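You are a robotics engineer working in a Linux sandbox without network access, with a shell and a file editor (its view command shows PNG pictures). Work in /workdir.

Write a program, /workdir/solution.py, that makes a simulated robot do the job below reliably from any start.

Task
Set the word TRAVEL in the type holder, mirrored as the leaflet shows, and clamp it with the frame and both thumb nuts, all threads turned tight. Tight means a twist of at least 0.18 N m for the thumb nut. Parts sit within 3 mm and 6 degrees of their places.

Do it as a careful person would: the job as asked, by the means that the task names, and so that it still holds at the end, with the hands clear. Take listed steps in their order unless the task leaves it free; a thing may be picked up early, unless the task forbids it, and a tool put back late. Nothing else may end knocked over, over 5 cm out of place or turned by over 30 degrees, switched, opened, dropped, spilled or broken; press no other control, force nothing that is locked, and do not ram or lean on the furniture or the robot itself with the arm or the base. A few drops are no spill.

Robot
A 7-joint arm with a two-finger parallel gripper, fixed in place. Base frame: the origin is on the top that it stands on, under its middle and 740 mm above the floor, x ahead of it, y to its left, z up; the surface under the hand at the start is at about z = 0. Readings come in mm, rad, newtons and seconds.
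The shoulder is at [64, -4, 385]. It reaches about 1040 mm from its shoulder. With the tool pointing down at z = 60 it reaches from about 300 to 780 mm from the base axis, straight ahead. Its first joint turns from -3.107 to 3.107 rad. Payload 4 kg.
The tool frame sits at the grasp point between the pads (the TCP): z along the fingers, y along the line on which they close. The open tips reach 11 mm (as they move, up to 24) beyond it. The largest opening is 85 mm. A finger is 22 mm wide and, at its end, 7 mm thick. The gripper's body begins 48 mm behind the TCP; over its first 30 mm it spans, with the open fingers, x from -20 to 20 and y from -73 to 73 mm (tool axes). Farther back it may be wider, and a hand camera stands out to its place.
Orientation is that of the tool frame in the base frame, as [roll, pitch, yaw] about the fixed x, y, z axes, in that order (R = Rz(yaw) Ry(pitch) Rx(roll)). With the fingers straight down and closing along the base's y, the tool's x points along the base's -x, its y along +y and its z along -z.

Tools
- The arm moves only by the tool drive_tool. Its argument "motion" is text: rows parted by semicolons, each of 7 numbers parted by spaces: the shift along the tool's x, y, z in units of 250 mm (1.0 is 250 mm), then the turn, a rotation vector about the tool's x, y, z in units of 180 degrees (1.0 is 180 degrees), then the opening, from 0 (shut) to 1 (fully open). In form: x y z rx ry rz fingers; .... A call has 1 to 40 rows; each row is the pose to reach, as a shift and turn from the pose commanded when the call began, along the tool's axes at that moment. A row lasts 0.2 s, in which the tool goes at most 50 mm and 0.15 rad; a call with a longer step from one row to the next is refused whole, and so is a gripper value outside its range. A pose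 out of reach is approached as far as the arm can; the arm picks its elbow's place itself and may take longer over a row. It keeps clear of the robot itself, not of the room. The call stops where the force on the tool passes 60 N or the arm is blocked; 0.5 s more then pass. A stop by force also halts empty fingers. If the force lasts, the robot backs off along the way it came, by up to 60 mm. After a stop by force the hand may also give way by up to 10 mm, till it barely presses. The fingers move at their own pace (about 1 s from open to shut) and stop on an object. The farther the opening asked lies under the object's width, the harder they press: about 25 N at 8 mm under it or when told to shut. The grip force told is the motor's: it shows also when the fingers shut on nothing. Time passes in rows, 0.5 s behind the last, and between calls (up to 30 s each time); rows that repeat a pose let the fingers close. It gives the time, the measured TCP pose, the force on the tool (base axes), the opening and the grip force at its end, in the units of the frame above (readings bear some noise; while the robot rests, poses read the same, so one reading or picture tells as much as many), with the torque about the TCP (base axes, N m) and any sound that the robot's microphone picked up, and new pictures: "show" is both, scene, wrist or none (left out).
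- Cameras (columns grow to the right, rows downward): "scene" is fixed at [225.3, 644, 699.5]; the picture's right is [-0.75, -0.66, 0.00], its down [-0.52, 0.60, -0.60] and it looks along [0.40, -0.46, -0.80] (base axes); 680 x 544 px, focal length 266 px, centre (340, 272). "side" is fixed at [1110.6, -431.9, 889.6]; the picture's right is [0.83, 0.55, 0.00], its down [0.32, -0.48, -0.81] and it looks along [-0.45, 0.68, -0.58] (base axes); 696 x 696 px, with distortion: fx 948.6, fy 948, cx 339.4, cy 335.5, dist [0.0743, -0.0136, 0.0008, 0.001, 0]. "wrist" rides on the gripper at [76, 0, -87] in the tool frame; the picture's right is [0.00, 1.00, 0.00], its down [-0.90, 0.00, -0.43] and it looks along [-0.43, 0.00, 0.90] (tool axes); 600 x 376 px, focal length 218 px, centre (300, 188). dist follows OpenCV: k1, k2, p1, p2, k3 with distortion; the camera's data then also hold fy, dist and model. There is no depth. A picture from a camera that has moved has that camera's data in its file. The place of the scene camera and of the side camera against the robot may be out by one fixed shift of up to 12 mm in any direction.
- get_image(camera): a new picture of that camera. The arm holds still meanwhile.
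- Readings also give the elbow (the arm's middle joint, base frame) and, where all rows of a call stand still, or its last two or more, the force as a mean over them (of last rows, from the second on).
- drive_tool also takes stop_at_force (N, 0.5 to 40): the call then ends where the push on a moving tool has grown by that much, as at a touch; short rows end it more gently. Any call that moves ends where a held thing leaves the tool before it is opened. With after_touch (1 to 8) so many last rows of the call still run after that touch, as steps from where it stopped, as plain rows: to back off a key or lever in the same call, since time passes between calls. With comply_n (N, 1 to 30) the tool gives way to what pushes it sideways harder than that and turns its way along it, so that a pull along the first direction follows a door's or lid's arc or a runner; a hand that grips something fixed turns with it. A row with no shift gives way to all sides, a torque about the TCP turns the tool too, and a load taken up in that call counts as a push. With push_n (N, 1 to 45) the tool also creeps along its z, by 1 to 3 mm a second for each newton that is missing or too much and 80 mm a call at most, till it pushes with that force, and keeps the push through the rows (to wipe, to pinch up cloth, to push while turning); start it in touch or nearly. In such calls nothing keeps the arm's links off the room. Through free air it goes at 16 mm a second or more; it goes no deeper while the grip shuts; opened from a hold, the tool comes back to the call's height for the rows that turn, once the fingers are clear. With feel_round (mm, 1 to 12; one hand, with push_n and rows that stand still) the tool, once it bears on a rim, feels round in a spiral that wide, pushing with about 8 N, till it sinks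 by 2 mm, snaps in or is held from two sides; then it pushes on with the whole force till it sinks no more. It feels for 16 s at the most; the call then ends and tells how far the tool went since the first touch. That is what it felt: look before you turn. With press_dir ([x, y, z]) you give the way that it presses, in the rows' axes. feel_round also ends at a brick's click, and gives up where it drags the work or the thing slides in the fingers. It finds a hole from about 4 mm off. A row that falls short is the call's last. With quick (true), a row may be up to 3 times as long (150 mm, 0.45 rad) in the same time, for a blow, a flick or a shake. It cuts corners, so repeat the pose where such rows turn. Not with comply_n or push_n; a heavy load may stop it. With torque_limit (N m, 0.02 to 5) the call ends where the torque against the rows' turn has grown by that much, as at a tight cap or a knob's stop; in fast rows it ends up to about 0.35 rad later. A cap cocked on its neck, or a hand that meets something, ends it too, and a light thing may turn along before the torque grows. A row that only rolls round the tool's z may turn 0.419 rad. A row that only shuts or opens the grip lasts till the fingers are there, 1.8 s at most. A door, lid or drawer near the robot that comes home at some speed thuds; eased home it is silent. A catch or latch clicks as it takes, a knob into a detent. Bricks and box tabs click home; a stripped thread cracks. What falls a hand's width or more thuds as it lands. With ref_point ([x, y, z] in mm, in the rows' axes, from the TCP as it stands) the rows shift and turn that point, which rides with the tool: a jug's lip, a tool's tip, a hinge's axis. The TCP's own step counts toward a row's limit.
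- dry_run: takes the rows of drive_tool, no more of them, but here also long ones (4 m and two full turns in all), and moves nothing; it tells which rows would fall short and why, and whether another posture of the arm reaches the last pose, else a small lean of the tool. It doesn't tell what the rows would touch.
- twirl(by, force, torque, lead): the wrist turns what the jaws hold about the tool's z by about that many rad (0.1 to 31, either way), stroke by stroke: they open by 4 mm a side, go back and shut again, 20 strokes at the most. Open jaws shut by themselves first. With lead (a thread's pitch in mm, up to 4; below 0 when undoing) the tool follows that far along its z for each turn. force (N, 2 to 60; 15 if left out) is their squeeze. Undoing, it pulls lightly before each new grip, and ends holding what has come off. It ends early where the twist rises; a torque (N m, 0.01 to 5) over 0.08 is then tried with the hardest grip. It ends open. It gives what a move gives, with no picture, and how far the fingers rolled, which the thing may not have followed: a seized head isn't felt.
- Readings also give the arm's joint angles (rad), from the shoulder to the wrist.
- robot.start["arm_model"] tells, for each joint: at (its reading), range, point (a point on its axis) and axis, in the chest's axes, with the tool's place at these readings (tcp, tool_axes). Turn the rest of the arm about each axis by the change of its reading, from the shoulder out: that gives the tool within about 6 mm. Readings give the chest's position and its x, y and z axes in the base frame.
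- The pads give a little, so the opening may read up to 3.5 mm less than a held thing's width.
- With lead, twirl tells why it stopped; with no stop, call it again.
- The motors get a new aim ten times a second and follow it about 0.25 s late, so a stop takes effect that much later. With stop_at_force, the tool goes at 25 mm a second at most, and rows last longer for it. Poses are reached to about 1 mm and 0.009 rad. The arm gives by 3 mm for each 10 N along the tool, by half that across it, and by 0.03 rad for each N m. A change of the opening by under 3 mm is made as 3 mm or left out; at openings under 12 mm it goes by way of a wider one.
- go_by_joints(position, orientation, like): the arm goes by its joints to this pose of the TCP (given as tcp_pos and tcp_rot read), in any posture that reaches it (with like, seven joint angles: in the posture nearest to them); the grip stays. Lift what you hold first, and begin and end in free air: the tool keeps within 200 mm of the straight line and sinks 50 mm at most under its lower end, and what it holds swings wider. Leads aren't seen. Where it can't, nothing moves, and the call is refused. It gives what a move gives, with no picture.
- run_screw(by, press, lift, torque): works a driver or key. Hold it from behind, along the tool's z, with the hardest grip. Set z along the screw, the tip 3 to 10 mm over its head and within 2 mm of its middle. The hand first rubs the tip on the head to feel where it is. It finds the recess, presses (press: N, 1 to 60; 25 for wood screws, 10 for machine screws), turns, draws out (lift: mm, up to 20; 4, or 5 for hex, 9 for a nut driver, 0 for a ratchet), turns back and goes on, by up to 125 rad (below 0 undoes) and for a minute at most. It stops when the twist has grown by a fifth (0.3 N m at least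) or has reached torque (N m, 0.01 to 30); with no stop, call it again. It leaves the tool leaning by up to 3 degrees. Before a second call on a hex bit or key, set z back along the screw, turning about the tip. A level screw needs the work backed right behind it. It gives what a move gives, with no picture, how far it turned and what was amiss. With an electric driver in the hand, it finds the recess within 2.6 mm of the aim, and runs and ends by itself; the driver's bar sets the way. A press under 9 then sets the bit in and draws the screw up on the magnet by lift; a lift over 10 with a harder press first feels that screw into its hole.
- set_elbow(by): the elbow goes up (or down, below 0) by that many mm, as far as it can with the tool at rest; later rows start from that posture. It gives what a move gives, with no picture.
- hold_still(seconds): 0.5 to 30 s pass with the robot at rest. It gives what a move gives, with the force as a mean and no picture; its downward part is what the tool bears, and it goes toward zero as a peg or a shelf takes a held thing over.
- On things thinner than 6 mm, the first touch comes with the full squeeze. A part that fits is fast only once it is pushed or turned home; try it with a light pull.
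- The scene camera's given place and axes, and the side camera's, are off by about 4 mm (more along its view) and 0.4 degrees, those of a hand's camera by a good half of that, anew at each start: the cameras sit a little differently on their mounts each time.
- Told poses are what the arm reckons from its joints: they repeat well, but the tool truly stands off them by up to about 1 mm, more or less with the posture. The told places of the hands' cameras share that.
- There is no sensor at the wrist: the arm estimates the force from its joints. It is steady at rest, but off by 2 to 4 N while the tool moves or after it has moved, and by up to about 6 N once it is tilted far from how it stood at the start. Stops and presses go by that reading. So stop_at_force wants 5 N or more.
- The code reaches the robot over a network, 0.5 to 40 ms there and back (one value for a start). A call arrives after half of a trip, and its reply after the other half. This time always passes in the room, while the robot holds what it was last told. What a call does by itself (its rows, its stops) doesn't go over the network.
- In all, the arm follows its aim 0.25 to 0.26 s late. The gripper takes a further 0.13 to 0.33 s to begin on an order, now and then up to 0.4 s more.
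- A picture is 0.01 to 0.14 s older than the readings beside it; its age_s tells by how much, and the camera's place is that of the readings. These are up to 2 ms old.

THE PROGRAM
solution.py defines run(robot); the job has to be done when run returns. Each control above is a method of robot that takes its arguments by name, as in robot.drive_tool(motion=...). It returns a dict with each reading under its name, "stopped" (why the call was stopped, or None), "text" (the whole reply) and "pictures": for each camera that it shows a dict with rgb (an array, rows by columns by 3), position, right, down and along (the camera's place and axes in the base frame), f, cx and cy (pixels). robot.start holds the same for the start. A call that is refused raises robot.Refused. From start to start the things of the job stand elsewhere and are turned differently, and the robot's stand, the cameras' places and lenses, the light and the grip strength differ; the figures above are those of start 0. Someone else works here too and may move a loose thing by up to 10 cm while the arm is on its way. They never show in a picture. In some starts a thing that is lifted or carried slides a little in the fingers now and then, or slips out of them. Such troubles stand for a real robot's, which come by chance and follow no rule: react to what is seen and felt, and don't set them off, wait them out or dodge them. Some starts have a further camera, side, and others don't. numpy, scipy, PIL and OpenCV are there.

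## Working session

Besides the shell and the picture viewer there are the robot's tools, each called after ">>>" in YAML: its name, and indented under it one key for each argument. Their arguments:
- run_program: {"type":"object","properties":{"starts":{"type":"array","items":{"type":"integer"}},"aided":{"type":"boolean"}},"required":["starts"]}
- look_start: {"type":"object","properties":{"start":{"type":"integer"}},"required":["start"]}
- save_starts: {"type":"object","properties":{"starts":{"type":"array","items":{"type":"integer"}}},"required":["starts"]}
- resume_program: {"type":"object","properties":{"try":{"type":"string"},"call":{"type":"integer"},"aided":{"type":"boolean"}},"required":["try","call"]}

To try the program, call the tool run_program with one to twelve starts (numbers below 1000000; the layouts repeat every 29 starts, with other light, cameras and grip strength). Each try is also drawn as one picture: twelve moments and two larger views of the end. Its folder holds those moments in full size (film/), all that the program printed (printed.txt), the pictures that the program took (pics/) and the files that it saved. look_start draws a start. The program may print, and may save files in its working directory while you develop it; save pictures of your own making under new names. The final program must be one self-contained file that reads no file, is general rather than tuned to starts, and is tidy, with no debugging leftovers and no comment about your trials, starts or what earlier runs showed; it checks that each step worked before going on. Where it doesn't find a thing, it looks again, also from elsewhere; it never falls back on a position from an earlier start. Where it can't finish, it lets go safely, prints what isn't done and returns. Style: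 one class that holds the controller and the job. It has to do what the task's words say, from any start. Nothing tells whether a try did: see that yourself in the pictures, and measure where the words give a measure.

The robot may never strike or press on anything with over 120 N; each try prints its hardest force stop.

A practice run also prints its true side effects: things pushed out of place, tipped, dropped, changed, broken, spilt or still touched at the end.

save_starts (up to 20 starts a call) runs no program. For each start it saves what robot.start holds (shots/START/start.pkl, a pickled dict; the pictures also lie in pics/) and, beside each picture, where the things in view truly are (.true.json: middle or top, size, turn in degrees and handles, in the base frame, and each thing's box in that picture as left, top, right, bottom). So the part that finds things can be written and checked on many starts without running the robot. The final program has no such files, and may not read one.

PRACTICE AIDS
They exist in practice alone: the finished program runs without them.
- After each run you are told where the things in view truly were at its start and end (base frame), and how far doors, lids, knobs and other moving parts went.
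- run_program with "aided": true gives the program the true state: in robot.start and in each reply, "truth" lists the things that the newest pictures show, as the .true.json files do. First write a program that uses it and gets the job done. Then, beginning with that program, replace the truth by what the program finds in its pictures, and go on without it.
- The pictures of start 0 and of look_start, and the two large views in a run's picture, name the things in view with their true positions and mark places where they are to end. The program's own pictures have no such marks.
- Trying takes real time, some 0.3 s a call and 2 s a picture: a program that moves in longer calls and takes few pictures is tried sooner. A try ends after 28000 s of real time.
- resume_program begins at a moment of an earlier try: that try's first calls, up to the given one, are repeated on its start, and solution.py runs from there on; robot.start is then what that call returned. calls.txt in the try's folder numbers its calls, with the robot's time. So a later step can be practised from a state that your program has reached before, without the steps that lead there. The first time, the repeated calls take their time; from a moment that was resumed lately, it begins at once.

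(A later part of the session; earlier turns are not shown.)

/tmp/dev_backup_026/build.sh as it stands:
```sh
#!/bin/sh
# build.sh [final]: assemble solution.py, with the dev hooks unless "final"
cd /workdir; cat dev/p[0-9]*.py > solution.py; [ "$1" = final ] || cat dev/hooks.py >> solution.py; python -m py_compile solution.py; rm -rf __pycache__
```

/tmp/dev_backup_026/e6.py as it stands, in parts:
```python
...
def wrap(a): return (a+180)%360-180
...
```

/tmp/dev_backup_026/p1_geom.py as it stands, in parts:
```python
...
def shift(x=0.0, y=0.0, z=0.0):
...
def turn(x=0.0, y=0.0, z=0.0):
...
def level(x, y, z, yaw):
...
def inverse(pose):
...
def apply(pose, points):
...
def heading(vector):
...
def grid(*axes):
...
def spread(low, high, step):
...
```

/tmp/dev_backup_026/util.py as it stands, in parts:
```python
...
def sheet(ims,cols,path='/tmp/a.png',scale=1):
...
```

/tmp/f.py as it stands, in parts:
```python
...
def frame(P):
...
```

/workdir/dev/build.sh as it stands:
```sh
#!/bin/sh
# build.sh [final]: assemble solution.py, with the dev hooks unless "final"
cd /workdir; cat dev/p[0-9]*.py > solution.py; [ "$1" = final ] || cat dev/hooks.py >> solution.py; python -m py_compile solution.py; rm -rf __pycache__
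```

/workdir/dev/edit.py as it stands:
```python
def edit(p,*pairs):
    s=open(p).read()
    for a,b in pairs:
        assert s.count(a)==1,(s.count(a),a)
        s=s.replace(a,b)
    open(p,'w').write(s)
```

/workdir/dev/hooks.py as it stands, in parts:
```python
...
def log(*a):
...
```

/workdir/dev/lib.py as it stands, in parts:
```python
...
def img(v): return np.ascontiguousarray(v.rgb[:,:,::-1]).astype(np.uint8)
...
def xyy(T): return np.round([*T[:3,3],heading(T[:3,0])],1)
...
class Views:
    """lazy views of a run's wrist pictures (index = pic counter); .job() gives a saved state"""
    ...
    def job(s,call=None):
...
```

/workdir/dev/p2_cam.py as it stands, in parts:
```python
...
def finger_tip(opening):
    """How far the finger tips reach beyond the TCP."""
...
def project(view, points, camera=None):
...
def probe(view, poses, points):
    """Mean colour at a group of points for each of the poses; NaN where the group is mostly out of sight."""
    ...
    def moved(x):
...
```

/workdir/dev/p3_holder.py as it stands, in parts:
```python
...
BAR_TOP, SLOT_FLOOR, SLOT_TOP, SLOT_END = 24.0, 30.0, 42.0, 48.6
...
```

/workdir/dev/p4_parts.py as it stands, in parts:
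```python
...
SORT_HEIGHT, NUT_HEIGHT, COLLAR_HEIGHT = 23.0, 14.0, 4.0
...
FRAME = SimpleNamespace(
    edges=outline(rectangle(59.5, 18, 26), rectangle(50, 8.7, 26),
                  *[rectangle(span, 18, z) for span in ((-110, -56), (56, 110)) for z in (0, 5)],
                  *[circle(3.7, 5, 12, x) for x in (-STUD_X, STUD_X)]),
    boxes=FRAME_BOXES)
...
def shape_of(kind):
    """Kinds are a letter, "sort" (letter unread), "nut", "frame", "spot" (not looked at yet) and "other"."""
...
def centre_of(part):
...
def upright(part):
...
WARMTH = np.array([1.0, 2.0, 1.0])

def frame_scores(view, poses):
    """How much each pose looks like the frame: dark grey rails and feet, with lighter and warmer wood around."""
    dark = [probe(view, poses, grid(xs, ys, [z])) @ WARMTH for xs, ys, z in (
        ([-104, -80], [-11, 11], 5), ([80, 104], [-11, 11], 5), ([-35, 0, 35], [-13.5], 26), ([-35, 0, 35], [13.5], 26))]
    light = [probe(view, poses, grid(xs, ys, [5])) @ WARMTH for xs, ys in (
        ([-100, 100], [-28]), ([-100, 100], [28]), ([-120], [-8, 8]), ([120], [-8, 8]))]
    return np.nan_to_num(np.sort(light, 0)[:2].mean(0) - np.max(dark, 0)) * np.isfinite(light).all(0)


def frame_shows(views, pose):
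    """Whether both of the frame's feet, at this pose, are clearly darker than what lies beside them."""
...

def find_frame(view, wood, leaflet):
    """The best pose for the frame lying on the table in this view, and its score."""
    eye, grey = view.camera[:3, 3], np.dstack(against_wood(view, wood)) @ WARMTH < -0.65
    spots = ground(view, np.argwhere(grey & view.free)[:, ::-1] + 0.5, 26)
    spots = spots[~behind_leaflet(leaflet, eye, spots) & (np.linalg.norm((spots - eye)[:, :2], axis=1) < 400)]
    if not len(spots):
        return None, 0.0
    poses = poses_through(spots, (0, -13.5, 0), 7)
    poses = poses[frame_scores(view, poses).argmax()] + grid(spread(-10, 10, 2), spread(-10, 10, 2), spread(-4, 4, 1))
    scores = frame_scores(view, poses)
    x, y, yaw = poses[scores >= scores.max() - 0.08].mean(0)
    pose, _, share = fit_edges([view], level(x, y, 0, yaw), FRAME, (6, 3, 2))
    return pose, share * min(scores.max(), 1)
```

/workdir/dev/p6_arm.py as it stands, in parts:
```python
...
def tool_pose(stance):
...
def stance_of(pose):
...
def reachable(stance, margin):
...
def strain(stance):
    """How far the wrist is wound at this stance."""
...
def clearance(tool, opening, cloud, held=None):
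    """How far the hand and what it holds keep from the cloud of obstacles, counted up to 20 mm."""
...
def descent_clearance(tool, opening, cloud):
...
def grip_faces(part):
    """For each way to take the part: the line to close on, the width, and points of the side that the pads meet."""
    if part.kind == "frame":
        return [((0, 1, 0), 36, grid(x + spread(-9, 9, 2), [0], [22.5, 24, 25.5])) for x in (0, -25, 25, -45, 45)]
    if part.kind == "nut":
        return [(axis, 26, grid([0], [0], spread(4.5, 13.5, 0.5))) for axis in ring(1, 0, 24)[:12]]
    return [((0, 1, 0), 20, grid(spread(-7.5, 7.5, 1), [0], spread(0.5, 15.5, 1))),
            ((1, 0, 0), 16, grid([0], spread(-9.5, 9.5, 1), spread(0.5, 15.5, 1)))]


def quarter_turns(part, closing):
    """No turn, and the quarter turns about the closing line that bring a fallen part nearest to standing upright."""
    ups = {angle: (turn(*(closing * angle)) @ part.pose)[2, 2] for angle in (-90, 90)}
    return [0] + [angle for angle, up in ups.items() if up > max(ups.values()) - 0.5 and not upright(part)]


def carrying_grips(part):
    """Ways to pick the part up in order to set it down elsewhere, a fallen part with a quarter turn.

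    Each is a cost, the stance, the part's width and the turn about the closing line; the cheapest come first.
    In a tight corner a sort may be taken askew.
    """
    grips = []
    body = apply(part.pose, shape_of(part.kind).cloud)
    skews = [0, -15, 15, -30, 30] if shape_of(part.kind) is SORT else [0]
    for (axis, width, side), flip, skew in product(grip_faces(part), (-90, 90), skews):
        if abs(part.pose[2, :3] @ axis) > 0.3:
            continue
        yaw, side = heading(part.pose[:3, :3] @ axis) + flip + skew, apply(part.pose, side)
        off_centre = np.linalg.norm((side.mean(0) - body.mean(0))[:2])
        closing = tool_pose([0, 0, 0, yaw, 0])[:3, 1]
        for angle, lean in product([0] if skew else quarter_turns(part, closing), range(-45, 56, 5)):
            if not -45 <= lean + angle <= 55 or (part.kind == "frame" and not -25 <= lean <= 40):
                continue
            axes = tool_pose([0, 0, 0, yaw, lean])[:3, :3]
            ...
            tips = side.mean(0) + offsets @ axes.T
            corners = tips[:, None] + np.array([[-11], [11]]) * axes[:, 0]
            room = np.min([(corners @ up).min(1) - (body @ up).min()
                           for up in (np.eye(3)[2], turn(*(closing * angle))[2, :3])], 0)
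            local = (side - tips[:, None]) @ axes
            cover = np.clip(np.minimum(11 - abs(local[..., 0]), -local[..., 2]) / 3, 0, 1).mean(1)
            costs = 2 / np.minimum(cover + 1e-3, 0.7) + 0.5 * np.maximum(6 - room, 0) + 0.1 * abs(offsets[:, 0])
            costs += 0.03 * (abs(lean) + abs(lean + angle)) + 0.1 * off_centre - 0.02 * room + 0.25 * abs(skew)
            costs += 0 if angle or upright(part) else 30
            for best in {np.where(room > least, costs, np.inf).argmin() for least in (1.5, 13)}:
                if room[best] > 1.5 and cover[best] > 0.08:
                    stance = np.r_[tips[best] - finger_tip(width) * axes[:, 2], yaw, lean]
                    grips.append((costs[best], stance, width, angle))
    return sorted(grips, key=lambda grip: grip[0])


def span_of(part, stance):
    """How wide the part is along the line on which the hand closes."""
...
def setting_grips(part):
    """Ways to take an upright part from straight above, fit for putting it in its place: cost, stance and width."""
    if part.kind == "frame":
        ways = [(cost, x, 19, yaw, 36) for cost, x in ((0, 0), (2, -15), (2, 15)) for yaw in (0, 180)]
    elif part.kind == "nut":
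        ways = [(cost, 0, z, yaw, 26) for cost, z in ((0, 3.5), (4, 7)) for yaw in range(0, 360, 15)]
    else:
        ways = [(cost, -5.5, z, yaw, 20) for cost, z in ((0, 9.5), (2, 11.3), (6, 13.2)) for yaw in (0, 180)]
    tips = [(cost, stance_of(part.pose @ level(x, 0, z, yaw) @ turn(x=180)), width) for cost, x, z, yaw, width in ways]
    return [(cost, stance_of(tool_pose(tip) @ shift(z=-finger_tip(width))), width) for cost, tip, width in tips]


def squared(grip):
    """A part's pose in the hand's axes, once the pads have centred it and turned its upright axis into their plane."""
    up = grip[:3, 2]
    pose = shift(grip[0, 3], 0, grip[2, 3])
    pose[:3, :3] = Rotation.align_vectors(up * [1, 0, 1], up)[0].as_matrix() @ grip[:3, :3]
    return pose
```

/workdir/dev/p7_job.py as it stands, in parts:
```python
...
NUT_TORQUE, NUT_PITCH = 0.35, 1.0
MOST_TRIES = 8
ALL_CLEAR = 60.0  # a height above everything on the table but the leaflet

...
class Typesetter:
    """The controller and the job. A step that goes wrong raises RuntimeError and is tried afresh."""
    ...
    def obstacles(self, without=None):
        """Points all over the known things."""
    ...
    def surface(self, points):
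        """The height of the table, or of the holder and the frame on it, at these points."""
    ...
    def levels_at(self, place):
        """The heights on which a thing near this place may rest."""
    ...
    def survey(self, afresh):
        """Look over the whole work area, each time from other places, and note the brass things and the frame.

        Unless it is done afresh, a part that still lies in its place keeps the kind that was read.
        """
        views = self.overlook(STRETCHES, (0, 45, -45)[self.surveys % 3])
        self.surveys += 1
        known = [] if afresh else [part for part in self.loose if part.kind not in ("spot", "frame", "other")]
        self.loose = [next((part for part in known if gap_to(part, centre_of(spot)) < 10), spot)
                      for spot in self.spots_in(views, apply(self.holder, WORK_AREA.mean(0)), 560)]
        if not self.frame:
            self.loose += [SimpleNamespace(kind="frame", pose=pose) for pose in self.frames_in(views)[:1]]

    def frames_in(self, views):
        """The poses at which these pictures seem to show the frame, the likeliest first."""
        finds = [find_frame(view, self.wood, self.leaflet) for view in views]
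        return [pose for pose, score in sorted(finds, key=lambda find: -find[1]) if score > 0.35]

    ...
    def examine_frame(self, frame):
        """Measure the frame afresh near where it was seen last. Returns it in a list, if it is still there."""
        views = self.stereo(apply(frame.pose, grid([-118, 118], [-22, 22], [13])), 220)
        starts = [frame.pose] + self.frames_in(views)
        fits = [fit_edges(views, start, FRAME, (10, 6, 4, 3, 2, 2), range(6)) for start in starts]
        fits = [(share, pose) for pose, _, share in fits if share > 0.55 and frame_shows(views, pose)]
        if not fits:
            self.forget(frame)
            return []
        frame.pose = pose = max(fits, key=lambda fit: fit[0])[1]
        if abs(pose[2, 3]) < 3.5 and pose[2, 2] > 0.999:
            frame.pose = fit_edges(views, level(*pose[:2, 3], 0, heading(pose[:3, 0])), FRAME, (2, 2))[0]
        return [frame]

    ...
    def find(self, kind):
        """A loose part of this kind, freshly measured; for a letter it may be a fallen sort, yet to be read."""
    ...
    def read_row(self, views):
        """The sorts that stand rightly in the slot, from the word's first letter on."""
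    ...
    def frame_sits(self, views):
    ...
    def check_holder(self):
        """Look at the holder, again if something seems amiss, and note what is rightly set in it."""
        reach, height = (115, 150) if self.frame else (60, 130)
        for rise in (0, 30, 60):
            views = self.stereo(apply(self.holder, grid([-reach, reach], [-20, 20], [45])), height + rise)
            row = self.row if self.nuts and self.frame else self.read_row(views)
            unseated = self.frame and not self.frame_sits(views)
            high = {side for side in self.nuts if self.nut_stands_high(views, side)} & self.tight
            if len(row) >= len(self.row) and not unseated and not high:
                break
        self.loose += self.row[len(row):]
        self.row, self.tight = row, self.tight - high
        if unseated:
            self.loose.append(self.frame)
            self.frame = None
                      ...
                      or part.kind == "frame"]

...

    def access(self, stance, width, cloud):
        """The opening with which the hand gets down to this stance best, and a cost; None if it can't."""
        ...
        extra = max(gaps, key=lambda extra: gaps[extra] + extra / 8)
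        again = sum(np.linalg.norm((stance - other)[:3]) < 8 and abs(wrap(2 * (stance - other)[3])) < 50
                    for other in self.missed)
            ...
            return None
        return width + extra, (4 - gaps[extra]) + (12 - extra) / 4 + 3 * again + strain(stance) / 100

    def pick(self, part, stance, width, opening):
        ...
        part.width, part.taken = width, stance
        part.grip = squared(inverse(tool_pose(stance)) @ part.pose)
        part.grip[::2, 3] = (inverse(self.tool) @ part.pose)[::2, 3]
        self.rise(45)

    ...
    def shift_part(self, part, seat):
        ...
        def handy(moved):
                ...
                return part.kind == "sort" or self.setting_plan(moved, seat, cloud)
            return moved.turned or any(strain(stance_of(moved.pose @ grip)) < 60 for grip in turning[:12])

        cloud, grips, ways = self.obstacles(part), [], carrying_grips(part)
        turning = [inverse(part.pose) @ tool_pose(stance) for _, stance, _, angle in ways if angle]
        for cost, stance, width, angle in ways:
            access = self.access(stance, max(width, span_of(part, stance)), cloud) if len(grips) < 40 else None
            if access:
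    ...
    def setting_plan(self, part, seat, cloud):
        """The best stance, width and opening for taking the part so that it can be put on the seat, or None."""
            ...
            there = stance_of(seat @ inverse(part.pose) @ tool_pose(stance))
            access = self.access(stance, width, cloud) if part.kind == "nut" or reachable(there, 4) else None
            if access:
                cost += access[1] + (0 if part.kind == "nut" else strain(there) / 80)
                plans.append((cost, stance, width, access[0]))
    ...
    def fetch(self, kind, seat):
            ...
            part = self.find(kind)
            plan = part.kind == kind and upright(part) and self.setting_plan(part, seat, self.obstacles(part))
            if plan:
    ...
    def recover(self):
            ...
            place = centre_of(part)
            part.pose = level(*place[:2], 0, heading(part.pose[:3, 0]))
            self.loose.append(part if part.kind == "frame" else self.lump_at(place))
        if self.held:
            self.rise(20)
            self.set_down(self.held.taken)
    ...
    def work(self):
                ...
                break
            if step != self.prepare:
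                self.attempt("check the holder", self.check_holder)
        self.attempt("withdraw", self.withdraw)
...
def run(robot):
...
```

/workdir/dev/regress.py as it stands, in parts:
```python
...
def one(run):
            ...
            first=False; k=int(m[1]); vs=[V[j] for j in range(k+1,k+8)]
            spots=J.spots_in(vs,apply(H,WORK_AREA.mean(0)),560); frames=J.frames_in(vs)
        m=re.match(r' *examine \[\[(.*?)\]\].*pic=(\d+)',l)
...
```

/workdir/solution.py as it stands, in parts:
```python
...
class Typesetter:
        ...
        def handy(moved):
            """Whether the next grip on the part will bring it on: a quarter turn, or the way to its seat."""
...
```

```bash
cd /workdir; python - <<'E'
exec(open('dev/edit.py').read())
edit('dev/p6_arm.py',
('''


def squared(grip):
    """A part's pose in the hand's axes, once the pads have centred it and turned its upright axis into their plane."""
    up = grip[:3, 2]
    pose = shift(grip[0, 3], 0, grip[2, 3])
    pose[:3, :3] = Rotation.align_vectors(up * [1, 0, 1], up)[0].as_matrix() @ grip[:3, :3]
    return pose''',''),
('''    tips = [(cost, stance_of(part.pose @ level(x, 0, z, yaw) @ turn(x=180)), width) for cost, x, z, yaw, width in ways]
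    return [(cost, stance_of(tool_pose(tip) @ shift(z=-finger_tip(width))), width) for cost, tip, width in tips]''',
'''    return [(cost, stance_of(part.pose @ level(x, 0, z + finger_tip(width), yaw) @ turn(x=180)), width)
            for cost, x, z, yaw, width in ways]'''),
('''            ((1, 0, 0), 16, grid([0], spread(-9.5, 9.5, 1), spread(0.5, 15.5, 1)))]''',
'''            ((1, 0, 0), 16, grid([0], spread(-9.5, 9.5, 1), spread(0.5, 15.5, 1))),
            ((0, 0, 1), 23, grid(spread(-6.5, 6.5, 1), spread(-7, 7, 1), [SORT_HEIGHT / 2]))]'''),
('''    return [0] + [angle for angle, up in ups.items() if up > max(ups.values()) - 0.5 and not upright(part)]''',
'''    return [0] + [angle for angle, up in ups.items() if up > max(*ups.values(), part.pose[2, 2] + 1) - 0.5]'''),
('''        if abs(part.pose[2, :3] @ axis) > 0.3:''','''        if abs(part.pose[2, :3] @ axis) > (0.135 if part.kind == "nut" else 0.4):'''),
('''            costs += 0 if angle or upright(part) else 30
''','''            costs += 0 if angle or upright(part) or body[:, 2].min() > BAR_TOP else 30
'''),
)
edit('dev/p4_parts.py',
('''def frame_scores(view, poses):
    """How much each pose looks like the frame: dark grey rails and feet, with lighter and warmer wood around."""
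    dark = [probe(view, poses, grid(xs, ys, [z])) @ WARMTH for xs, ys, z in (
        ([-104, -80], [-11, 11], 5), ([80, 104], [-11, 11], 5), ([-35, 0, 35], [-13.5], 26), ([-35, 0, 35], [13.5], 26))]
    light = [probe(view, poses, grid(xs, ys, [5])) @ WARMTH for xs, ys in (
        ([-100, 100], [-28]), ([-100, 100], [28]), ([-120], [-8, 8]), ([120], [-8, 8]))]
''','''def frame_scores(view, poses, z):
    """How much each pose looks like the frame: dark grey rails and feet, with lighter and warmer wood around."""
    feet = [grid(xs, [-11, 11], [z + 5]) for xs in ([-104, -80], [80, 104])]
    rails = [grid([-35, 0, 35], [y], [z + 26]) for y in (-13.5, 13.5)]
    sides = [grid([-100, 100], [y], [z + 5]) for y in (-28, 28)]
    ends = [grid([x], [-8, 8], [z + 5]) for x in (-120, 120)]
    dark, light = ([probe(view, poses, points) @ WARMTH for points in group] for group in (feet + rails, sides + ends))
'''),
('''def find_frame(view, wood, leaflet):
    """The best pose for the frame lying on the table in this view, and its score."""''','''def find_frame(view, wood, leaflet, z):
    """The best pose for the frame lying at the height z in this view, and its score."""'''),
("[:, ::-1] + 0.5, 26)","[:, ::-1] + 0.5, z + 26)"),
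('''    poses = poses[frame_scores(view, poses).argmax()] + grid(spread(-10, 10, 2), spread(-10, 10, 2), spread(-4, 4, 1))
    scores = frame_scores(view, poses)
''','''    best = poses[frame_scores(view, poses, z).argmax()]
    poses = best + grid(spread(-10, 10, 2), spread(-10, 10, 2), spread(-4, 4, 1))
    scores = frame_scores(view, poses, z)
'''),
("level(x, y, 0, yaw), FRAME, (6, 3, 2))","level(x, y, z, yaw), FRAME, (6, 3, 2))"),
)
edit('dev/p7_job.py',
("squared(inverse(tool_pose(stance)) @ part.pose)","inverse(tool_pose(stance)) @ part.pose"),
('''        finds = [find_frame(view, self.wood, self.leaflet) for view in views]
        return [pose for pose, score in sorted(finds, key=lambda find: -find[1]) if score > 0.35]''',
'''        finds = [find_frame(view, self.wood, self.leaflet, z) for view, z in product(views, (0, 20, 40))]
        return [pose for pose, score in sorted(finds, key=lambda find: -find[1]) if score > least]'''),
("    def frames_in(self, views):","    def frames_in(self, views, least):"),
("self.frames_in(views)[:1]","self.frames_in(views, 0.3)[:1]"),
("starts = [frame.pose] + self.frames_in(views)","starts = [frame.pose] + self.frames_in(views, 0.1)"),
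("if share > 0.55 and frame_shows(views, pose)]","if share > 0.55 and pose[2, 3] > -5 and frame_shows(views, pose)]"),
('''        again = sum(np.linalg.norm((stance - other)[:3]) < 8 and''','''        again = sum(np.linalg.norm((stance - other)[:3]) < 25 and'''),
("+ 3 * again +","+ 12 * again +"),
('''            return moved.turned or any(strain(stance_of(moved.pose @ grip)) < 60 for grip in turning[:12])
''','''            stances = [(stance_of(moved.pose @ grip), width) for grip, width in turning[:8]]
            return moved.turned or any(strain(there) < 110 and self.access(there, width + 6, cloud)
                                       for there, width in stances)
'''),
('''        turning = [inverse(part.pose) @ tool_pose(stance) for _, stance, _, angle in ways if angle]''',
'''        turning = [(inverse(part.pose) @ tool_pose(stance), width) for _, stance, width, angle in ways if angle]'''),
('''            plan = part.kind == kind and upright(part) and self.setting_plan(part, seat, self.obstacles(part))''',
'''            plan = part.kind == kind and part.pose[2, 2] > 0.999 and self.setting_plan(part, seat, self.obstacles(part))'''),
('''            row = self.row if self.nuts and self.frame else self.read_row(views)
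            unseated = self.frame and not self.frame_sits(views)
''','''            unseated = self.frame and not self.frame_sits(views)
            row = self.row if unseated or self.nuts else self.read_row(views)
'''),
('''            part.pose = level(*place[:2], 0, heading(part.pose[:3, 0]))
''','''            part.pose = level(*place[:2], 0, heading(part.pose[:3, 0]))
            body = apply(part.pose, shape_of(part.kind).cloud)
            part.pose[2, 3] = (self.surface(body) - body[:, 2]).max()
'''),
('''            if step != self.prepare:
''','''            # The row can't be judged while the frame may lie askew on it.
            if step != self.prepare and (self.frame or step != self.lay_frame):
'''),
)
E
sed -i 's/J.frames_in(vs)/J.frames_in(vs,0.3)/' dev/regress.py
cat > /tmp/t.py <<'E'
exec(open('/workdir/dev/lib.py').read())
import re
from multiprocessing import Pool
def one(run):
    out=[]
    try: V=Views(run)
    except Exception: return out
    L=open(V.run+'/log.txt').read().split('\n'); J=V.st; H=J.holder
    if not L[0].startswith('locate_holder'): return out
    n=0
    for i,l in enumerate(L):
        m=re.match(r' *survey \[.*pic=(\d+)',l)
        if m and n==0:
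            n=1; k=int(m[1]); vs=[V[j] for j in range(k+1,k+8)]
            f=sorted([(find_frame(v,J.wood,J.leaflet,z),z) for v in vs for z in (0,20,40)],key=lambda f:-f[0][1])
            old=re.search(r'<frame \[(.*?)\]',L[i+1]); old=np.array(eval(old[1])) if old else np.zeros(3)
            d=[np.linalg.norm((inverse(H)@p)[:2,3]-old[:2]) if p is not None else 0 for (p,s),z in f]
            false=[(round(s,2),z) for ((p,s),z),e in zip(f,d) if e>40][:1]
            out.append(f"{run} top {f[0][0][1]:.2f} z{f[0][1]} d {d[0]:.0f} false {false}")
        m=re.match(r' *examine_frame \[<frame \[(.*?)\] ([-\d.]+).*pic=(\d+)',l)
        if m and run.startswith('032') and n<5:
            n+=1
            k=int(m[3]); vs=[V[k+1],V[k+2]]; J.stereo=lambda *a: vs
            fr=SimpleNamespace(kind='frame',pose=H@level(*eval(m[1]),float(m[2]))); r=J.examine_frame(fr)
            out.append(f"   {k} was {L[i+1].strip()} now {xyy(inverse(H)@fr.pose) if r else None} {fr.pose[2,:3] if r else ''}")
    return out
runs=[r for r in sorted(os.listdir('runs')) if r[:3] in ('026','030','032')]
with Pool(2) as P:
    for r in P.imap(one,runs): print('\n'.join(r),flush=True)
E
time python /tmp/t.py
```

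```text
026_start71 top 0.95 z0 d 1 false [(np.float64(0.14), 20)]
026_start74 top 0.94 z0 d 3 false [(np.float64(0.17), 40)]
026_start76 top 0.95 z0 d 1 false [(np.float64(0.12), 40)]
026_start78 top 0.89 z0 d 2 false [(np.float64(0.25), 20)]
026_start80 top 0.82 z0 d 155 false [(np.float64(0.82), 0)]
026_start82 top 0.97 z0 d 1 false [(np.float64(0.14), 0)]
026_start83 top 0.95 z0 d 0 false [(np.float64(0.27), 40)]
026_start84 top 0.97 z0 d 0 false [(np.float64(0.4), 20)]
026_start85 top 0.88 z0 d 3 false [(np.float64(0.22), 40)]
030_start109 top 0.90 z0 d 0 false [(np.float64(0.25), 20)]
030_start114 top 0.94 z0 d 0 false [(np.float64(0.21), 40)]
030_start116 top 0.94 z0 d 0 false [(np.float64(0.12), 0)]
030_start120 top 0.95 z0 d 0 false [(np.float64(0.31), 40)]
030_start121 top 0.89 z0 d 0 false [(np.float64(0.15), 40)]
030_start80 top 0.83 z0 d 0 false [(np.float64(0.16), 40)]
030_start92 top 0.96 z0 d 0 false [(np.float64(0.21), 40)]
030_start94 top 0.82 z0 d 0 false [(np.float64(0.24), 40)]
032_start130 top 0.87 z0 d 0 false [(np.float64(0.14), 40)]
   133 was -> [<frame [-33.9, -153.0, -4.0] -1.6>] now [ -33.9 -153.    -4.   178.4] [ 0.02 -0.    1.  ]
032_start131 top 0.92 z0 d 0 false [(np.float64(0.24), 40)]
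   114 was -> [<frame [21.3, -97.6, 0.0] -176.8>] now [  21.3  -97.6    0.  -176.8] [0. 0. 1.]
   118 was -> [] now None 
   134 was -> [] now None 
   159 was -> [<frame [30.0, -112.9, -23.6] 174.8>] now None 
032_start132 top 0.91 z0 d 0 false [(np.float64(0.15), 40)]
032_start133 top 0.94 z0 d 0 false [(np.float64(0.36), 20)]
032_start134 top 0.93 z0 d 0 false [(np.float64(0.23), 20)]
   109 was -> [<frame [-30.9, -112.2, 0.0] 11.0>] now [ -30.9 -112.2    0.    11. ] [0. 0. 1.]
   113 was -> [] now None 
   122 was -> [] now None 
   131 was -> [<frame [29.7, -70.8, -20.5] -167.6>] now None 
032_start135 top 0.92 z0 d 0 false [(np.float64(0.17), 20)]
   133 was -> [<frame [36.7, -100.8, 0.0] 157.4>] now [  36.7 -100.8    0.   157.4] [0. 0. 1.]
032_start136 top 0.95 z0 d 0 false [(np.float64(0.26), 20)]
   68 was -> [<frame [10.1, -125.4, 0.0] 1.9>] now [  10.1 -125.4    0.     1.9] [0. 0. 1.]
   72 was -> [] now [-5.7  3.6 39.2  0.8] [ 0.04 -0.    1.  ]
032_start137 top 0.95 z0 d 0 false [(np.float64(0.23), 40)]
   207 was -> [<frame [97.9, -103.9, 0.0] -142.9>] now [  97.9 -103.9    0.  -142.9] [0. 0. 1.]
   264 was -> [<frame [-32.4, -70.2, 15.3] 132.2>] now [-32.4 -70.1  15.5 -47.9] [-0.12  0.11  0.99]
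   270 was -> [<frame [-32.6, -70.8, 15.4] 131.5>] now [-32.6 -70.8  15.4 131.5] [ 0.12 -0.11  0.99]
   276 was -> [<frame [-32.0, -70.6, 15.4] 131.0>] now [-32.  -70.6  15.4 131. ] [ 0.12 -0.11  0.99]
real	1m14.181s
user	2m22.811s
sys	0m1.754s
```

```bash
cd /workdir; python - <<'E'
exec(open('dev/edit.py').read())
edit('dev/p7_job.py',("pose[2, 3] > -5 and","pose[2, 3] > -9 and"),("if abs(pose[2, 3]) < 3.5 and pose[2, 2] > 0.999","if pose[2, 3] < 3.5 and pose[2, 2] > 0.999"),("self.frames_in(views, 0.3)","self.frames_in(views, 0.35)"))
E
rm -f dev/inject.py; sh dev/build.sh; echo /workdir/runs/032_start132/state_136.pkl > dev/resume.txt
cat > dev/inject.py <<'E'
_und = Typesetter.undone
Typesetter.undone = lambda self: _und(self) if len(self.row) < 3 else []
E
ls runs/032_start133/*.pkl runs/032_start136/*.pkl | tr '\n' ' '
```

```text
runs/032_start133/held.pkl runs/032_start133/state_0.pkl runs/032_start133/state_117.pkl runs/032_start133/state_178.pkl runs/032_start133/state_19.pkl runs/032_start133/state_302.pkl runs/032_start133/state_329.pkl runs/032_start133/state_355.pkl runs/032_start133/state_382.pkl runs/032_start133/state_408.pkl runs/032_start133/state_434.pkl runs/032_start136/held.pkl runs/032_start136/state_0.pkl runs/032_start136/state_1057.pkl runs/032_start136/state_1195.pkl runs/032_start136/state_1331.pkl runs/032_start136/state_138.pkl runs/032_start136/state_159.pkl runs/032_start136/state_182.pkl runs/032_start136/state_20.pkl runs/032_start136/state_206.pkl runs/032_start136/state_239.pkl runs/032_start136/state_257.pkl runs/032_start136/state_312.pkl runs/032_start136/state_372.pkl runs/032_start136/state_428.pkl runs/032_start136/state_488.pkl runs/032_start136/state_646.pkl runs/032_start136/state_66.pkl runs/032_start136/state_785.pkl runs/032_start136/state_87.pkl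 runs/032_start136/state_925.pkl 
```

>>> resume_program:
  try: "032_start132"
  call: 136
  aided: true

```text
start 132: the program ran to its end; ended at 740 s after 255 calls; force stops 0; side effects: none; picture: runs/033_start132/film.png
truly, at the start (base frame, mm): letter t sort middle [300.0, -326.0, 12.0], turned -122.0 degrees; letter r sort middle [615.0, -307.0, 12.0], turned -97.0 degrees; letter a sort middle [438.0, -93.0, 12.0], turned 77.0 degrees; letter v sort middle [363.0, -430.0, 12.0], turned 18.0 degrees; letter e sort middle [383.0, -281.0, 18.0], turned -37.0 degrees; letter l sort middle [321.0, -377.0, 12.0], turned 79.0 degrees; clamp frame middle [578.0, -223.0, 13.0], turned -113.0 degrees; thumb nut middle [678.0, -6.0, 7.0], turned 63.0 degrees; thumb nut middle [500.0, -12.0, 7.0], turned 75.0 degrees; letter f sort middle [397.0, -243.0, 18.0], turned 45.0 degrees; letter k sort middle [476.0, -322.0, 18.0], turned 45.0 degrees; type board middle [400.0, -279.0, 5.0], turned 45.0 degrees; knobbed cover middle [156.0, -318.0, 9.0], turned -135.0 degrees; leaflet middle [340.0, 57.0, 133.0], turned 46.0 degrees; stud box middle [99.0, -262.0, 10.0], turned -135.0 degrees
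truly, at the end (base frame, mm): letter t sort middle [563.0, -81.0, 42.0], turned 45.0 degrees; letter r sort middle [551.0, -92.0, 42.0], turned 45.0 degrees; letter a sort middle [508.0, -135.0, 44.0], turned -45.0 degrees; letter v sort middle [363.0, -430.0, 12.0], turned 18.0 degrees; letter e sort middle [383.0, -281.0, 18.0], turned -37.0 degrees; letter l sort middle [321.0, -377.0, 12.0], turned 79.0 degrees; clamp frame middle [578.0, -223.0, 13.0], turned -113.0 degrees; thumb nut middle [678.0, -6.0, 7.0], turned 63.0 degrees; thumb nut middle [500.0, -12.0, 7.0], turned 75.0 degrees; letter k sort middle [476.0, -322.0, 18.0], turned 45.0 degrees; letter f sort middle [397.0, -243.0, 18.0], turned 45.0 degrees; type board middle [400.0, -279.0, 5.0], turned 45.0 degrees; leaflet middle [340.0, 57.0, 133.0], turned 46.0 degrees
Trouble with the step 'set the A': the fingers didn't get hold of the sort.
Trouble with the step 'set the A': the fingers didn't get hold of the sort.
Trouble with the step 'set the A': the fingers didn't get hold of the sort.
Trouble with the step 'set the A': the fingers didn't get hold of the sort.
Trouble with the step 'set the A': the fingers didn't get hold of the sort.
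Trouble with the step 'set the A': the fingers didn't get hold of the sort.
Trouble with the step 'set the A': the fingers didn't get hold of the sort.
Trouble with the step 'set the A': the fingers didn't get hold of the sort.
Not done: set the A, set the V, set the E, set the L, lay the frame on, start the first nut, tighten the first nut, start the second nut, tighten the second nut.
cpu 137 t 740 calls 391 pics 93 arm 156
```

```bash
cd /workdir; grep -A3 ' pick ' runs/033_start132/log.txt | grep -v '^--\|feel\|!!' | cut -c1-150; cat > /tmp/t.py <<'E'
exec(open('/workdir/dev/lib.py').read())
V=Views('033_start132'); H=V.st.holder
import re
L=open(V.run+'/log.txt').read().split('\n')
k=[int(re.search(r'pic=(\d+)',l)[1]) for l in L if 'shift_part [' in l][0]
print(k,len(V.files),V.files[0])
ims=[]
for j in range(k-5,k+1):
    v=V[j]; c=project(v,apply(H,[-6,0,45])).astype(int); im=cv2.copyMakeBorder(img(v),60,60,60,60,0)[c[1]:c[1]+120,c[0]:c[0]+120]
    ims.append(cv2.resize(im,None,fx=3,fy=3,interpolation=cv2.INTER_CUBIC))
sheet(ims,3)
E
python /tmp/t.py
```

```text
      pick [<sort [1.6, 1.9, 41.4] 175.0 fallen>, [522.4, -117.7, 69.7, 44.5, 0.0], 20, 32.00] t=310 call=179 pic=19
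        -> -0.15 tcp(H) [-14.0, 1.9, 69.6] F(H) [0.2, -0.1, 0.2] w 32.4 
      pick [<sort [2.1, -0.2, 42.1] 175.0 fallen>, [522.0, -114.8, 70.4, 12.9, 0.0], 20, 38.14] t=367 call=207 pic=29
        -> -0.22 tcp(H) [-12.4, 4.5, 70.2] F(H) [1.3, -0.4, 1.9] w 38.9 
      pick [<sort [0.7, 1.0, 41.7] 175.0 fallen>, [525.6, -120.8, 70.0, 72.7, 0.0], 20, 38.14] t=425 call=235 pic=39
        -> 0.15 tcp(H) [-14.6, -2.3, 70.1] F(H) [-0.6, 0.3, 1.3] w 37.9 
      pick [<sort [3.3, 0.7, 41.9] 175.0 fallen>, [523.8, -116.7, 70.2, 41.4, 0.0], 20, 32] t=484 call=263 pic=49
        -> -0.65 tcp(H) [-13.1, 1.7, 69.6] F(H) [-0.6, 1.8, 0.5] w 31.9 
      pick [<sort [3.9, 0.4, 42.0] 175.0 fallen>, [535.3, -97.6, 67.6, 70.2, -45.0], 20, 38.14] t=541 call=291 pic=59
        -> -0.04 tcp(H) [9.0, 7.2, 67.6] F(H) [0.9, 0.2, 1.7] w 38.4 
      pick [<sort [-26.9, 2.5, 42.3] -165.0 fallen>, [503.8, -139.1, 70.6, 53.7, 0.0], 20, 32.00] t=601 call=323 pic=71
        -> -0.32 tcp(H) [-42.3, 0.0, 70.3] F(H) [-1.2, 0.8, 1.9] w 32.4 
      pick [<sort [-25.7, 0.3, 41.6] 175.0 fallen>, [502.2, -134.5, 69.9, 14.4, 0.0], 20, 38.14] t=656 call=350 pic=81
        -> -0.03 tcp(H) [-40.8, 4.5, 69.9] F(H) [0.7, 0.7, 1.5] w 38.9 
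      pick [<sort [-26.0, 0.8, 41.9] 175.0 fallen>, [503.8, -138.1, 70.2, 44.8, 0.0], 20, 32.00] t=714 call=378 pic=91
        -> 0.01 tcp(H) [-42.3, 0.6, 70.2] F(H) [0.5, 0.2, 1.3] w 32.4 
17 94 /workdir/runs/033_start132/pics/164_wrist.png
```

View /tmp/a.png

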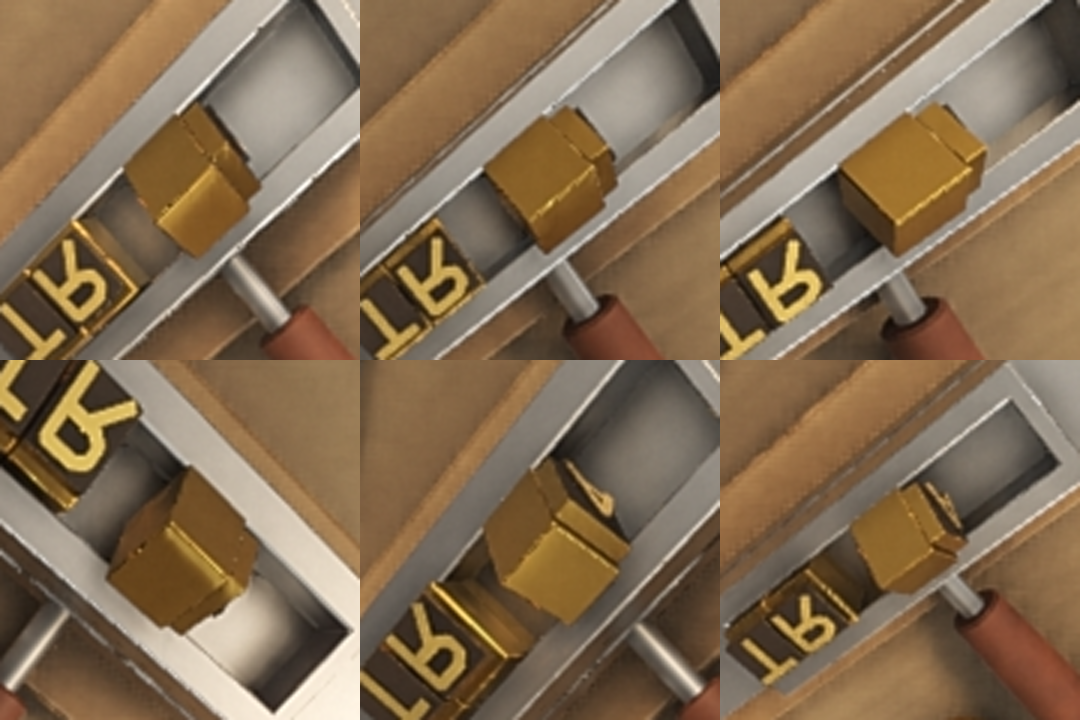

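```bash
cd /workdir; python - <<'E'
exec(open('dev/edit.py').read())
edit('dev/p7_job.py',
('''    def access(self, stance, width, cloud):''','''    def misses(self, stance):
        """How often a grip near this stance, closing in about the same direction, has failed."""
        return sum(np.linalg.norm((stance - other)[:3]) < 30 and abs(wrap(2 * (stance - other)[3])) < 80
                   for other in self.missed)

    def access(self, stance, width, cloud):'''),
('''        again = sum(np.linalg.norm((stance - other)[:3]) < 25 and abs(wrap(2 * (stance - other)[3])) < 50
                    for other in self.missed)
        if gaps[extra] < 1 or clearance(tool, width, cloud) < 1 or again > 2:
            return None
        return width + extra, (4 - gaps[extra]) + (12 - extra) / 4 + 12 * again + strain(stance) / 100''',
'''        if gaps[extra] < 1 or clearance(tool, width, cloud) < 1:
            return None
        return width + extra, (4 - gaps[extra]) + (12 - extra) / 4 + MISS_COST * self.misses(stance) + strain(stance) / 100'''),
('''        for cost, stance, width, angle in ways:
''','''        for cost, stance, width, angle in sorted(ways, key=lambda way: way[0] + MISS_COST * self.misses(way[1])):
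'''),
('''            access = self.access(stance, width, cloud) if part.kind == "nut" or reachable(there, 4) else None
            if access:
''','''            access = self.access(stance, width, cloud) if part.kind == "nut" or reachable(there, 4) else None
            if access and self.misses(stance) < 3:
'''),
('MOST_TRIES = 8\n','MOST_TRIES, MISS_COST = 8, 12\n'),
)
E
sh dev/build.sh; cat > /tmp/t.py <<'E'
exec(open('/workdir/dev/lib.py').read())
V=Views('033_start132'); print(V.states)
for s in V.states[1:3]+V.states[-1:]:
    J=V.job(s); H=J.holder; part=[p for p in J.loose if p.kind=='sort'][0]; cloud=J.obstacles(part); print(s,len(J.missed),xyy(inverse(H)@part.pose))
    n=0
    for cost,st,w,a in carrying_grips(part):
        if w==23 and n<4 and abs(st[4])<11:
            n+=1; t=tool_pose(st); print('  ',round(cost,1),stance_of(inverse(H)@t).round(1),a,'reach',reachable(st,2),'clear',round(descent_clearance(t,w+6,cloud),1),round(clearance(t,w,cloud),1),J.access(st,max(w,span_of(part,st)),cloud),span_of(part,st))
E
python /tmp/t.py
```

```text
[136, 191, 219, 247, 275, 303, 334, 362]
191 1 [  1.6   1.9  41.4 175. ]
   3.8 [-9.9  2.  63.5 89.5  0. ] 0 reach True clear -2.1 -2.6 None 21.800000000000068
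   3.8 [ -9.9   2.   63.5 269.5   0. ] 0 reach True clear -2.1 -2.6 None 21.800000000000068
   4.6 [-9.9  4.  63.4 89.5 -5. ] 0 reach True clear -2.7 -3.2 None 21.800000000000068
   4.6 [ -9.9   4.   63.4 269.5   5. ] 0 reach True clear -2.7 -3.2 None 21.800000000000068
219 2 [  2.1  -0.2  42.1 175. ]
   3.8 [-9.3  0.3 64.2 87.9  0. ] 0 reach True clear -1.4 -1.9 None 21.80000000000001
   3.8 [ -9.3   0.3  64.2 267.9   0. ] 0 reach True clear -1.4 -1.9 None 21.80000000000001
   4.6 [-9.4 -1.7 64.1 87.9  5. ] 0 reach True clear -2.2 -2.5 None 21.80000000000001
   4.6 [ -9.4  -1.7  64.1 267.9  -5. ] 0 reach True clear -2.2 -2.5 None 21.80000000000001
362 7 [-25.7   0.3  41.6 175. ]
   3.8 [-37.2   0.4  63.7  89.4   0. ] 0 reach True clear -1.9 -2.4 None 21.80000000000001
   3.8 [-37.2   0.4  63.7 269.4   0. ] 0 reach True clear -1.9 -2.4 None 21.80000000000001
   4.6 [-37.2  -1.5  63.6  89.4   5. ] 0 reach True clear -2.3 -2.7 None 21.80000000000001
   4.6 [-37.2  -1.5  63.6 269.4  -5. ] 0 reach True clear -2.3 -2.7 None 21.80000000000001
```

```bash
cd /workdir; sed -i 's/if w==23 and n<4 and abs(st\[4\])<11:/if w==23 and n<6 and abs(st[4])<1:/' /tmp/t.py; python /tmp/t.py
```

```text
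[136, 191, 219, 247, 275, 303, 334, 362]
191 1 [  1.6   1.9  41.4 175. ]
   3.8 [-9.9  2.  63.5 89.5  0. ] 0 reach True clear -2.1 -2.6 None 21.800000000000068
   3.8 [ -9.9   2.   63.5 269.5   0. ] 0 reach True clear -2.1 -2.6 None 21.800000000000068
   7.6 [-9.9  2.  63.5 74.5  0. ] 0 reach True clear -2.1 -2.6 None 25.61239820690605
   7.6 [ -9.9   2.   63.5 104.5   0. ] 0 reach True clear -2.1 -2.6 None 25.61239820690608
   7.6 [ -9.9   2.   63.5 254.5   0. ] 0 reach True clear -2.1 -2.6 None 25.612398206906107
   7.6 [ -9.9   2.   63.5 -75.5   0. ] 0 reach True clear -2.1 -2.6 None 25.61239820690608
219 2 [  2.1  -0.2  42.1 175. ]
   3.8 [-9.3  0.3 64.2 87.9  0. ] 0 reach True clear -1.4 -1.9 None 21.80000000000001
   3.8 [ -9.3   0.3  64.2 267.9   0. ] 0 reach True clear -1.4 -1.9 None 21.80000000000001
   7.6 [-9.3  0.3 64.2 72.9  0. ] 0 reach True clear -1.4 -1.9 None 25.61239820690605
   7.6 [ -9.3   0.3  64.2 102.9   0. ] 0 reach True clear -1.4 -1.9 None 25.61239820690608
   7.6 [ -9.3   0.3  64.2 252.9   0. ] 0 reach True clear -1.4 -1.9 None 25.61239820690605
   7.6 [ -9.3   0.3  64.2 -77.1   0. ] 0 reach True clear -1.4 -1.9 None 25.61239820690608
362 7 [-25.7   0.3  41.6 175. ]
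   3.8 [-37.2   0.4  63.7  89.4   0. ] 0 reach True clear -1.9 -2.4 None 21.80000000000001
   3.8 [-37.2   0.4  63.7 269.4   0. ] 0 reach True clear -1.9 -2.4 None 21.80000000000001
   7.6 [-37.2   0.4  63.7  74.4   0. ] 0 reach True clear -1.9 -2.4 None 25.61239820690605
   7.6 [-37.2   0.4  63.7 104.4   0. ] 0 reach True clear -1.9 -2.4 None 25.61239820690605
   7.6 [-37.2   0.4  63.7 254.4   0. ] 0 reach True clear -1.9 -2.4 None 25.612398206906107
   7.6 [-37.2   0.4  63.7 -75.6   0. ] 0 reach True clear -1.9 -2.4 None 25.61239820690605
```

```bash
cd /workdir; python - <<'E'
exec(open('dev/edit.py').read())
edit('dev/p6_arm.py',
('def carrying_grips(part):','def carrying_grips(part, floor):'),
('''    In a tight corner a sort may be taken askew.
''','''    Among them are grips that stay above the floor height around the part. In a tight corner a sort may be taken askew.
'''),
('''            for best in {np.where(room > least, costs, np.inf).argmin() for least in (1.5, 13)}:
''','''            choices = room > 1.5, room > 13, (room > 1.5) & (corners[..., 2].min(1) > floor + 1.2)
            for best in {np.where(choice, costs, np.inf).argmin() for choice in choices}:
'''))
edit('dev/p7_job.py',("[], carrying_grips(part)","[], carrying_grips(part, self.levels_at(centre_of(part))[-1])"))
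E
sh dev/build.sh; echo /workdir/runs/032_start132/state_136.pkl > dev/resume.txt
```

```text
(no output)
```

>>> resume_program:
  try: "032_start132"
  call: 136
  aided: true

```text
start 132: the program ran to its end; ended at 516 s after 142 calls; force stops 0; side effects: none; picture: runs/034_start132/film.png
truly, at the start (base frame, mm): letter t sort middle [300.0, -326.0, 12.0], turned -122.0 degrees; letter r sort middle [615.0, -307.0, 12.0], turned -97.0 degrees; letter a sort middle [438.0, -93.0, 12.0], turned 77.0 degrees; letter v sort middle [363.0, -430.0, 12.0], turned 18.0 degrees; letter e sort middle [383.0, -281.0, 18.0], turned -37.0 degrees; letter l sort middle [321.0, -377.0, 12.0], turned 79.0 degrees; clamp frame middle [578.0, -223.0, 13.0], turned -113.0 degrees; thumb nut middle [678.0, -6.0, 7.0], turned 63.0 degrees; thumb nut middle [500.0, -12.0, 7.0], turned 75.0 degrees; letter f sort middle [397.0, -243.0, 18.0], turned 45.0 degrees; letter k sort middle [476.0, -322.0, 18.0], turned 45.0 degrees; type board middle [400.0, -279.0, 5.0], turned 45.0 degrees; knobbed cover middle [156.0, -318.0, 9.0], turned -135.0 degrees; leaflet middle [340.0, 57.0, 133.0], turned 46.0 degrees; stud box middle [99.0, -262.0, 10.0], turned -135.0 degrees
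truly, at the end (base frame, mm): letter t sort middle [563.0, -81.0, 42.0], turned 45.0 degrees; letter r sort middle [551.0, -92.0, 42.0], turned 45.0 degrees; letter a sort middle [540.0, -104.0, 42.0], turned 46.0 degrees; letter v sort middle [363.0, -430.0, 12.0], turned 18.0 degrees; letter e sort middle [383.0, -281.0, 18.0], turned -37.0 degrees; letter l sort middle [321.0, -377.0, 12.0], turned 79.0 degrees; clamp frame middle [578.0, -223.0, 13.0], turned -113.0 degrees; thumb nut middle [678.0, -6.0, 7.0], turned 63.0 degrees; thumb nut middle [500.0, -12.0, 7.0], turned 75.0 degrees; letter k sort middle [476.0, -322.0, 18.0], turned 45.0 degrees; letter f sort middle [397.0, -243.0, 18.0], turned 45.0 degrees; type board middle [400.0, -279.0, 5.0], turned 45.0 degrees; leaflet middle [340.0, 57.0, 133.0], turned 46.0 degrees
Trouble with the step 'set the A': the fingers didn't get hold of the sort.
The word is set and clamped.
cpu 51 t 516 calls 278 pics 42 arm 118
```

```bash
cd /workdir; rm -f dev/inject.py
awk 'length>120 {print FILENAME":"FNR": "$0}' dev/p[0-9]*.py; sh dev/build.sh final; python - <<'E'
import ast,re
src=open('/workdir/solution.py').read(); t=ast.parse(src)
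names=[n.name for n in ast.walk(t) if isinstance(n,ast.FunctionDef)]+[x.id for n in t.body if isinstance(n,ast.Assign) for x in ast.walk(n) if isinstance(x,ast.Name) and isinstance(x.ctx,ast.Store)]
print([n for n in set(names) if len(re.findall(r'\b'+n+r'\b',src))<2]); print(len(src.split('\n')))
E
python -m pyflakes solution.py 2>&1 | head
```

```text
dev/p2_cam.py:58:     flat = (points[:, 0] + 1j * points[:, 1]) * np.exp(1j * np.radians(poses[:, 2:])) + poses[:, :1] + 1j * poses[:, 1:2]
dev/p3_holder.py:22:     bar = [probe(view, poses, grid(xs, [-9, 9], [z])) for xs, z in (([-102, -85], 24), ([-40, 0, 40], 42), ([85, 102], 24))]
dev/p4_parts.py:102:     return normalised(np.array([ink(letter, placed(grid([0], [0], -np.arange(0, 360, 10)), DISC)) for letter in GLYPHS]))
dev/p5_leaflet.py:17:     outline(rectangle(LEAFLET_HALF + 5, (LEAFLET_RIDGE * share - 6, LEAFLET_DEPTH - 40 * share), LEAFLET_HEIGHT * share),
dev/p5_leaflet.py:24:     pairs = [(on_leaflet(side * (190 - along), [0.02]), on_leaflet(side * (222 + along / 2), [0.02])) for side in (-1, 1)]
dev/p5_leaflet.py:27:     return np.array([(probe(view, poses, outside) - probe(view, poses, inside)) @ [1, 1, -0.2] for inside, outside in pairs])
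dev/p7_job.py:385:         fits = [(share, pose) for pose, _, share in fits if share > 0.55 and pose[2, 3] > -9 and frame_shows(views, pose)]
dev/p7_job.py:444:             pose, score = max((fit_glyph(views, seat @ shift(x), letter) for x in (0, -2.5, -5)), key=lambda fit: fit[1])
dev/p7_job.py:502:         return width + extra, (4 - gaps[extra]) + (12 - extra) / 4 + MISS_COST * self.misses(stance) + strain(stance) / 100
['SLOT_END', 'run', '__init__']
1676
python3.13: No module named pyflakes
```

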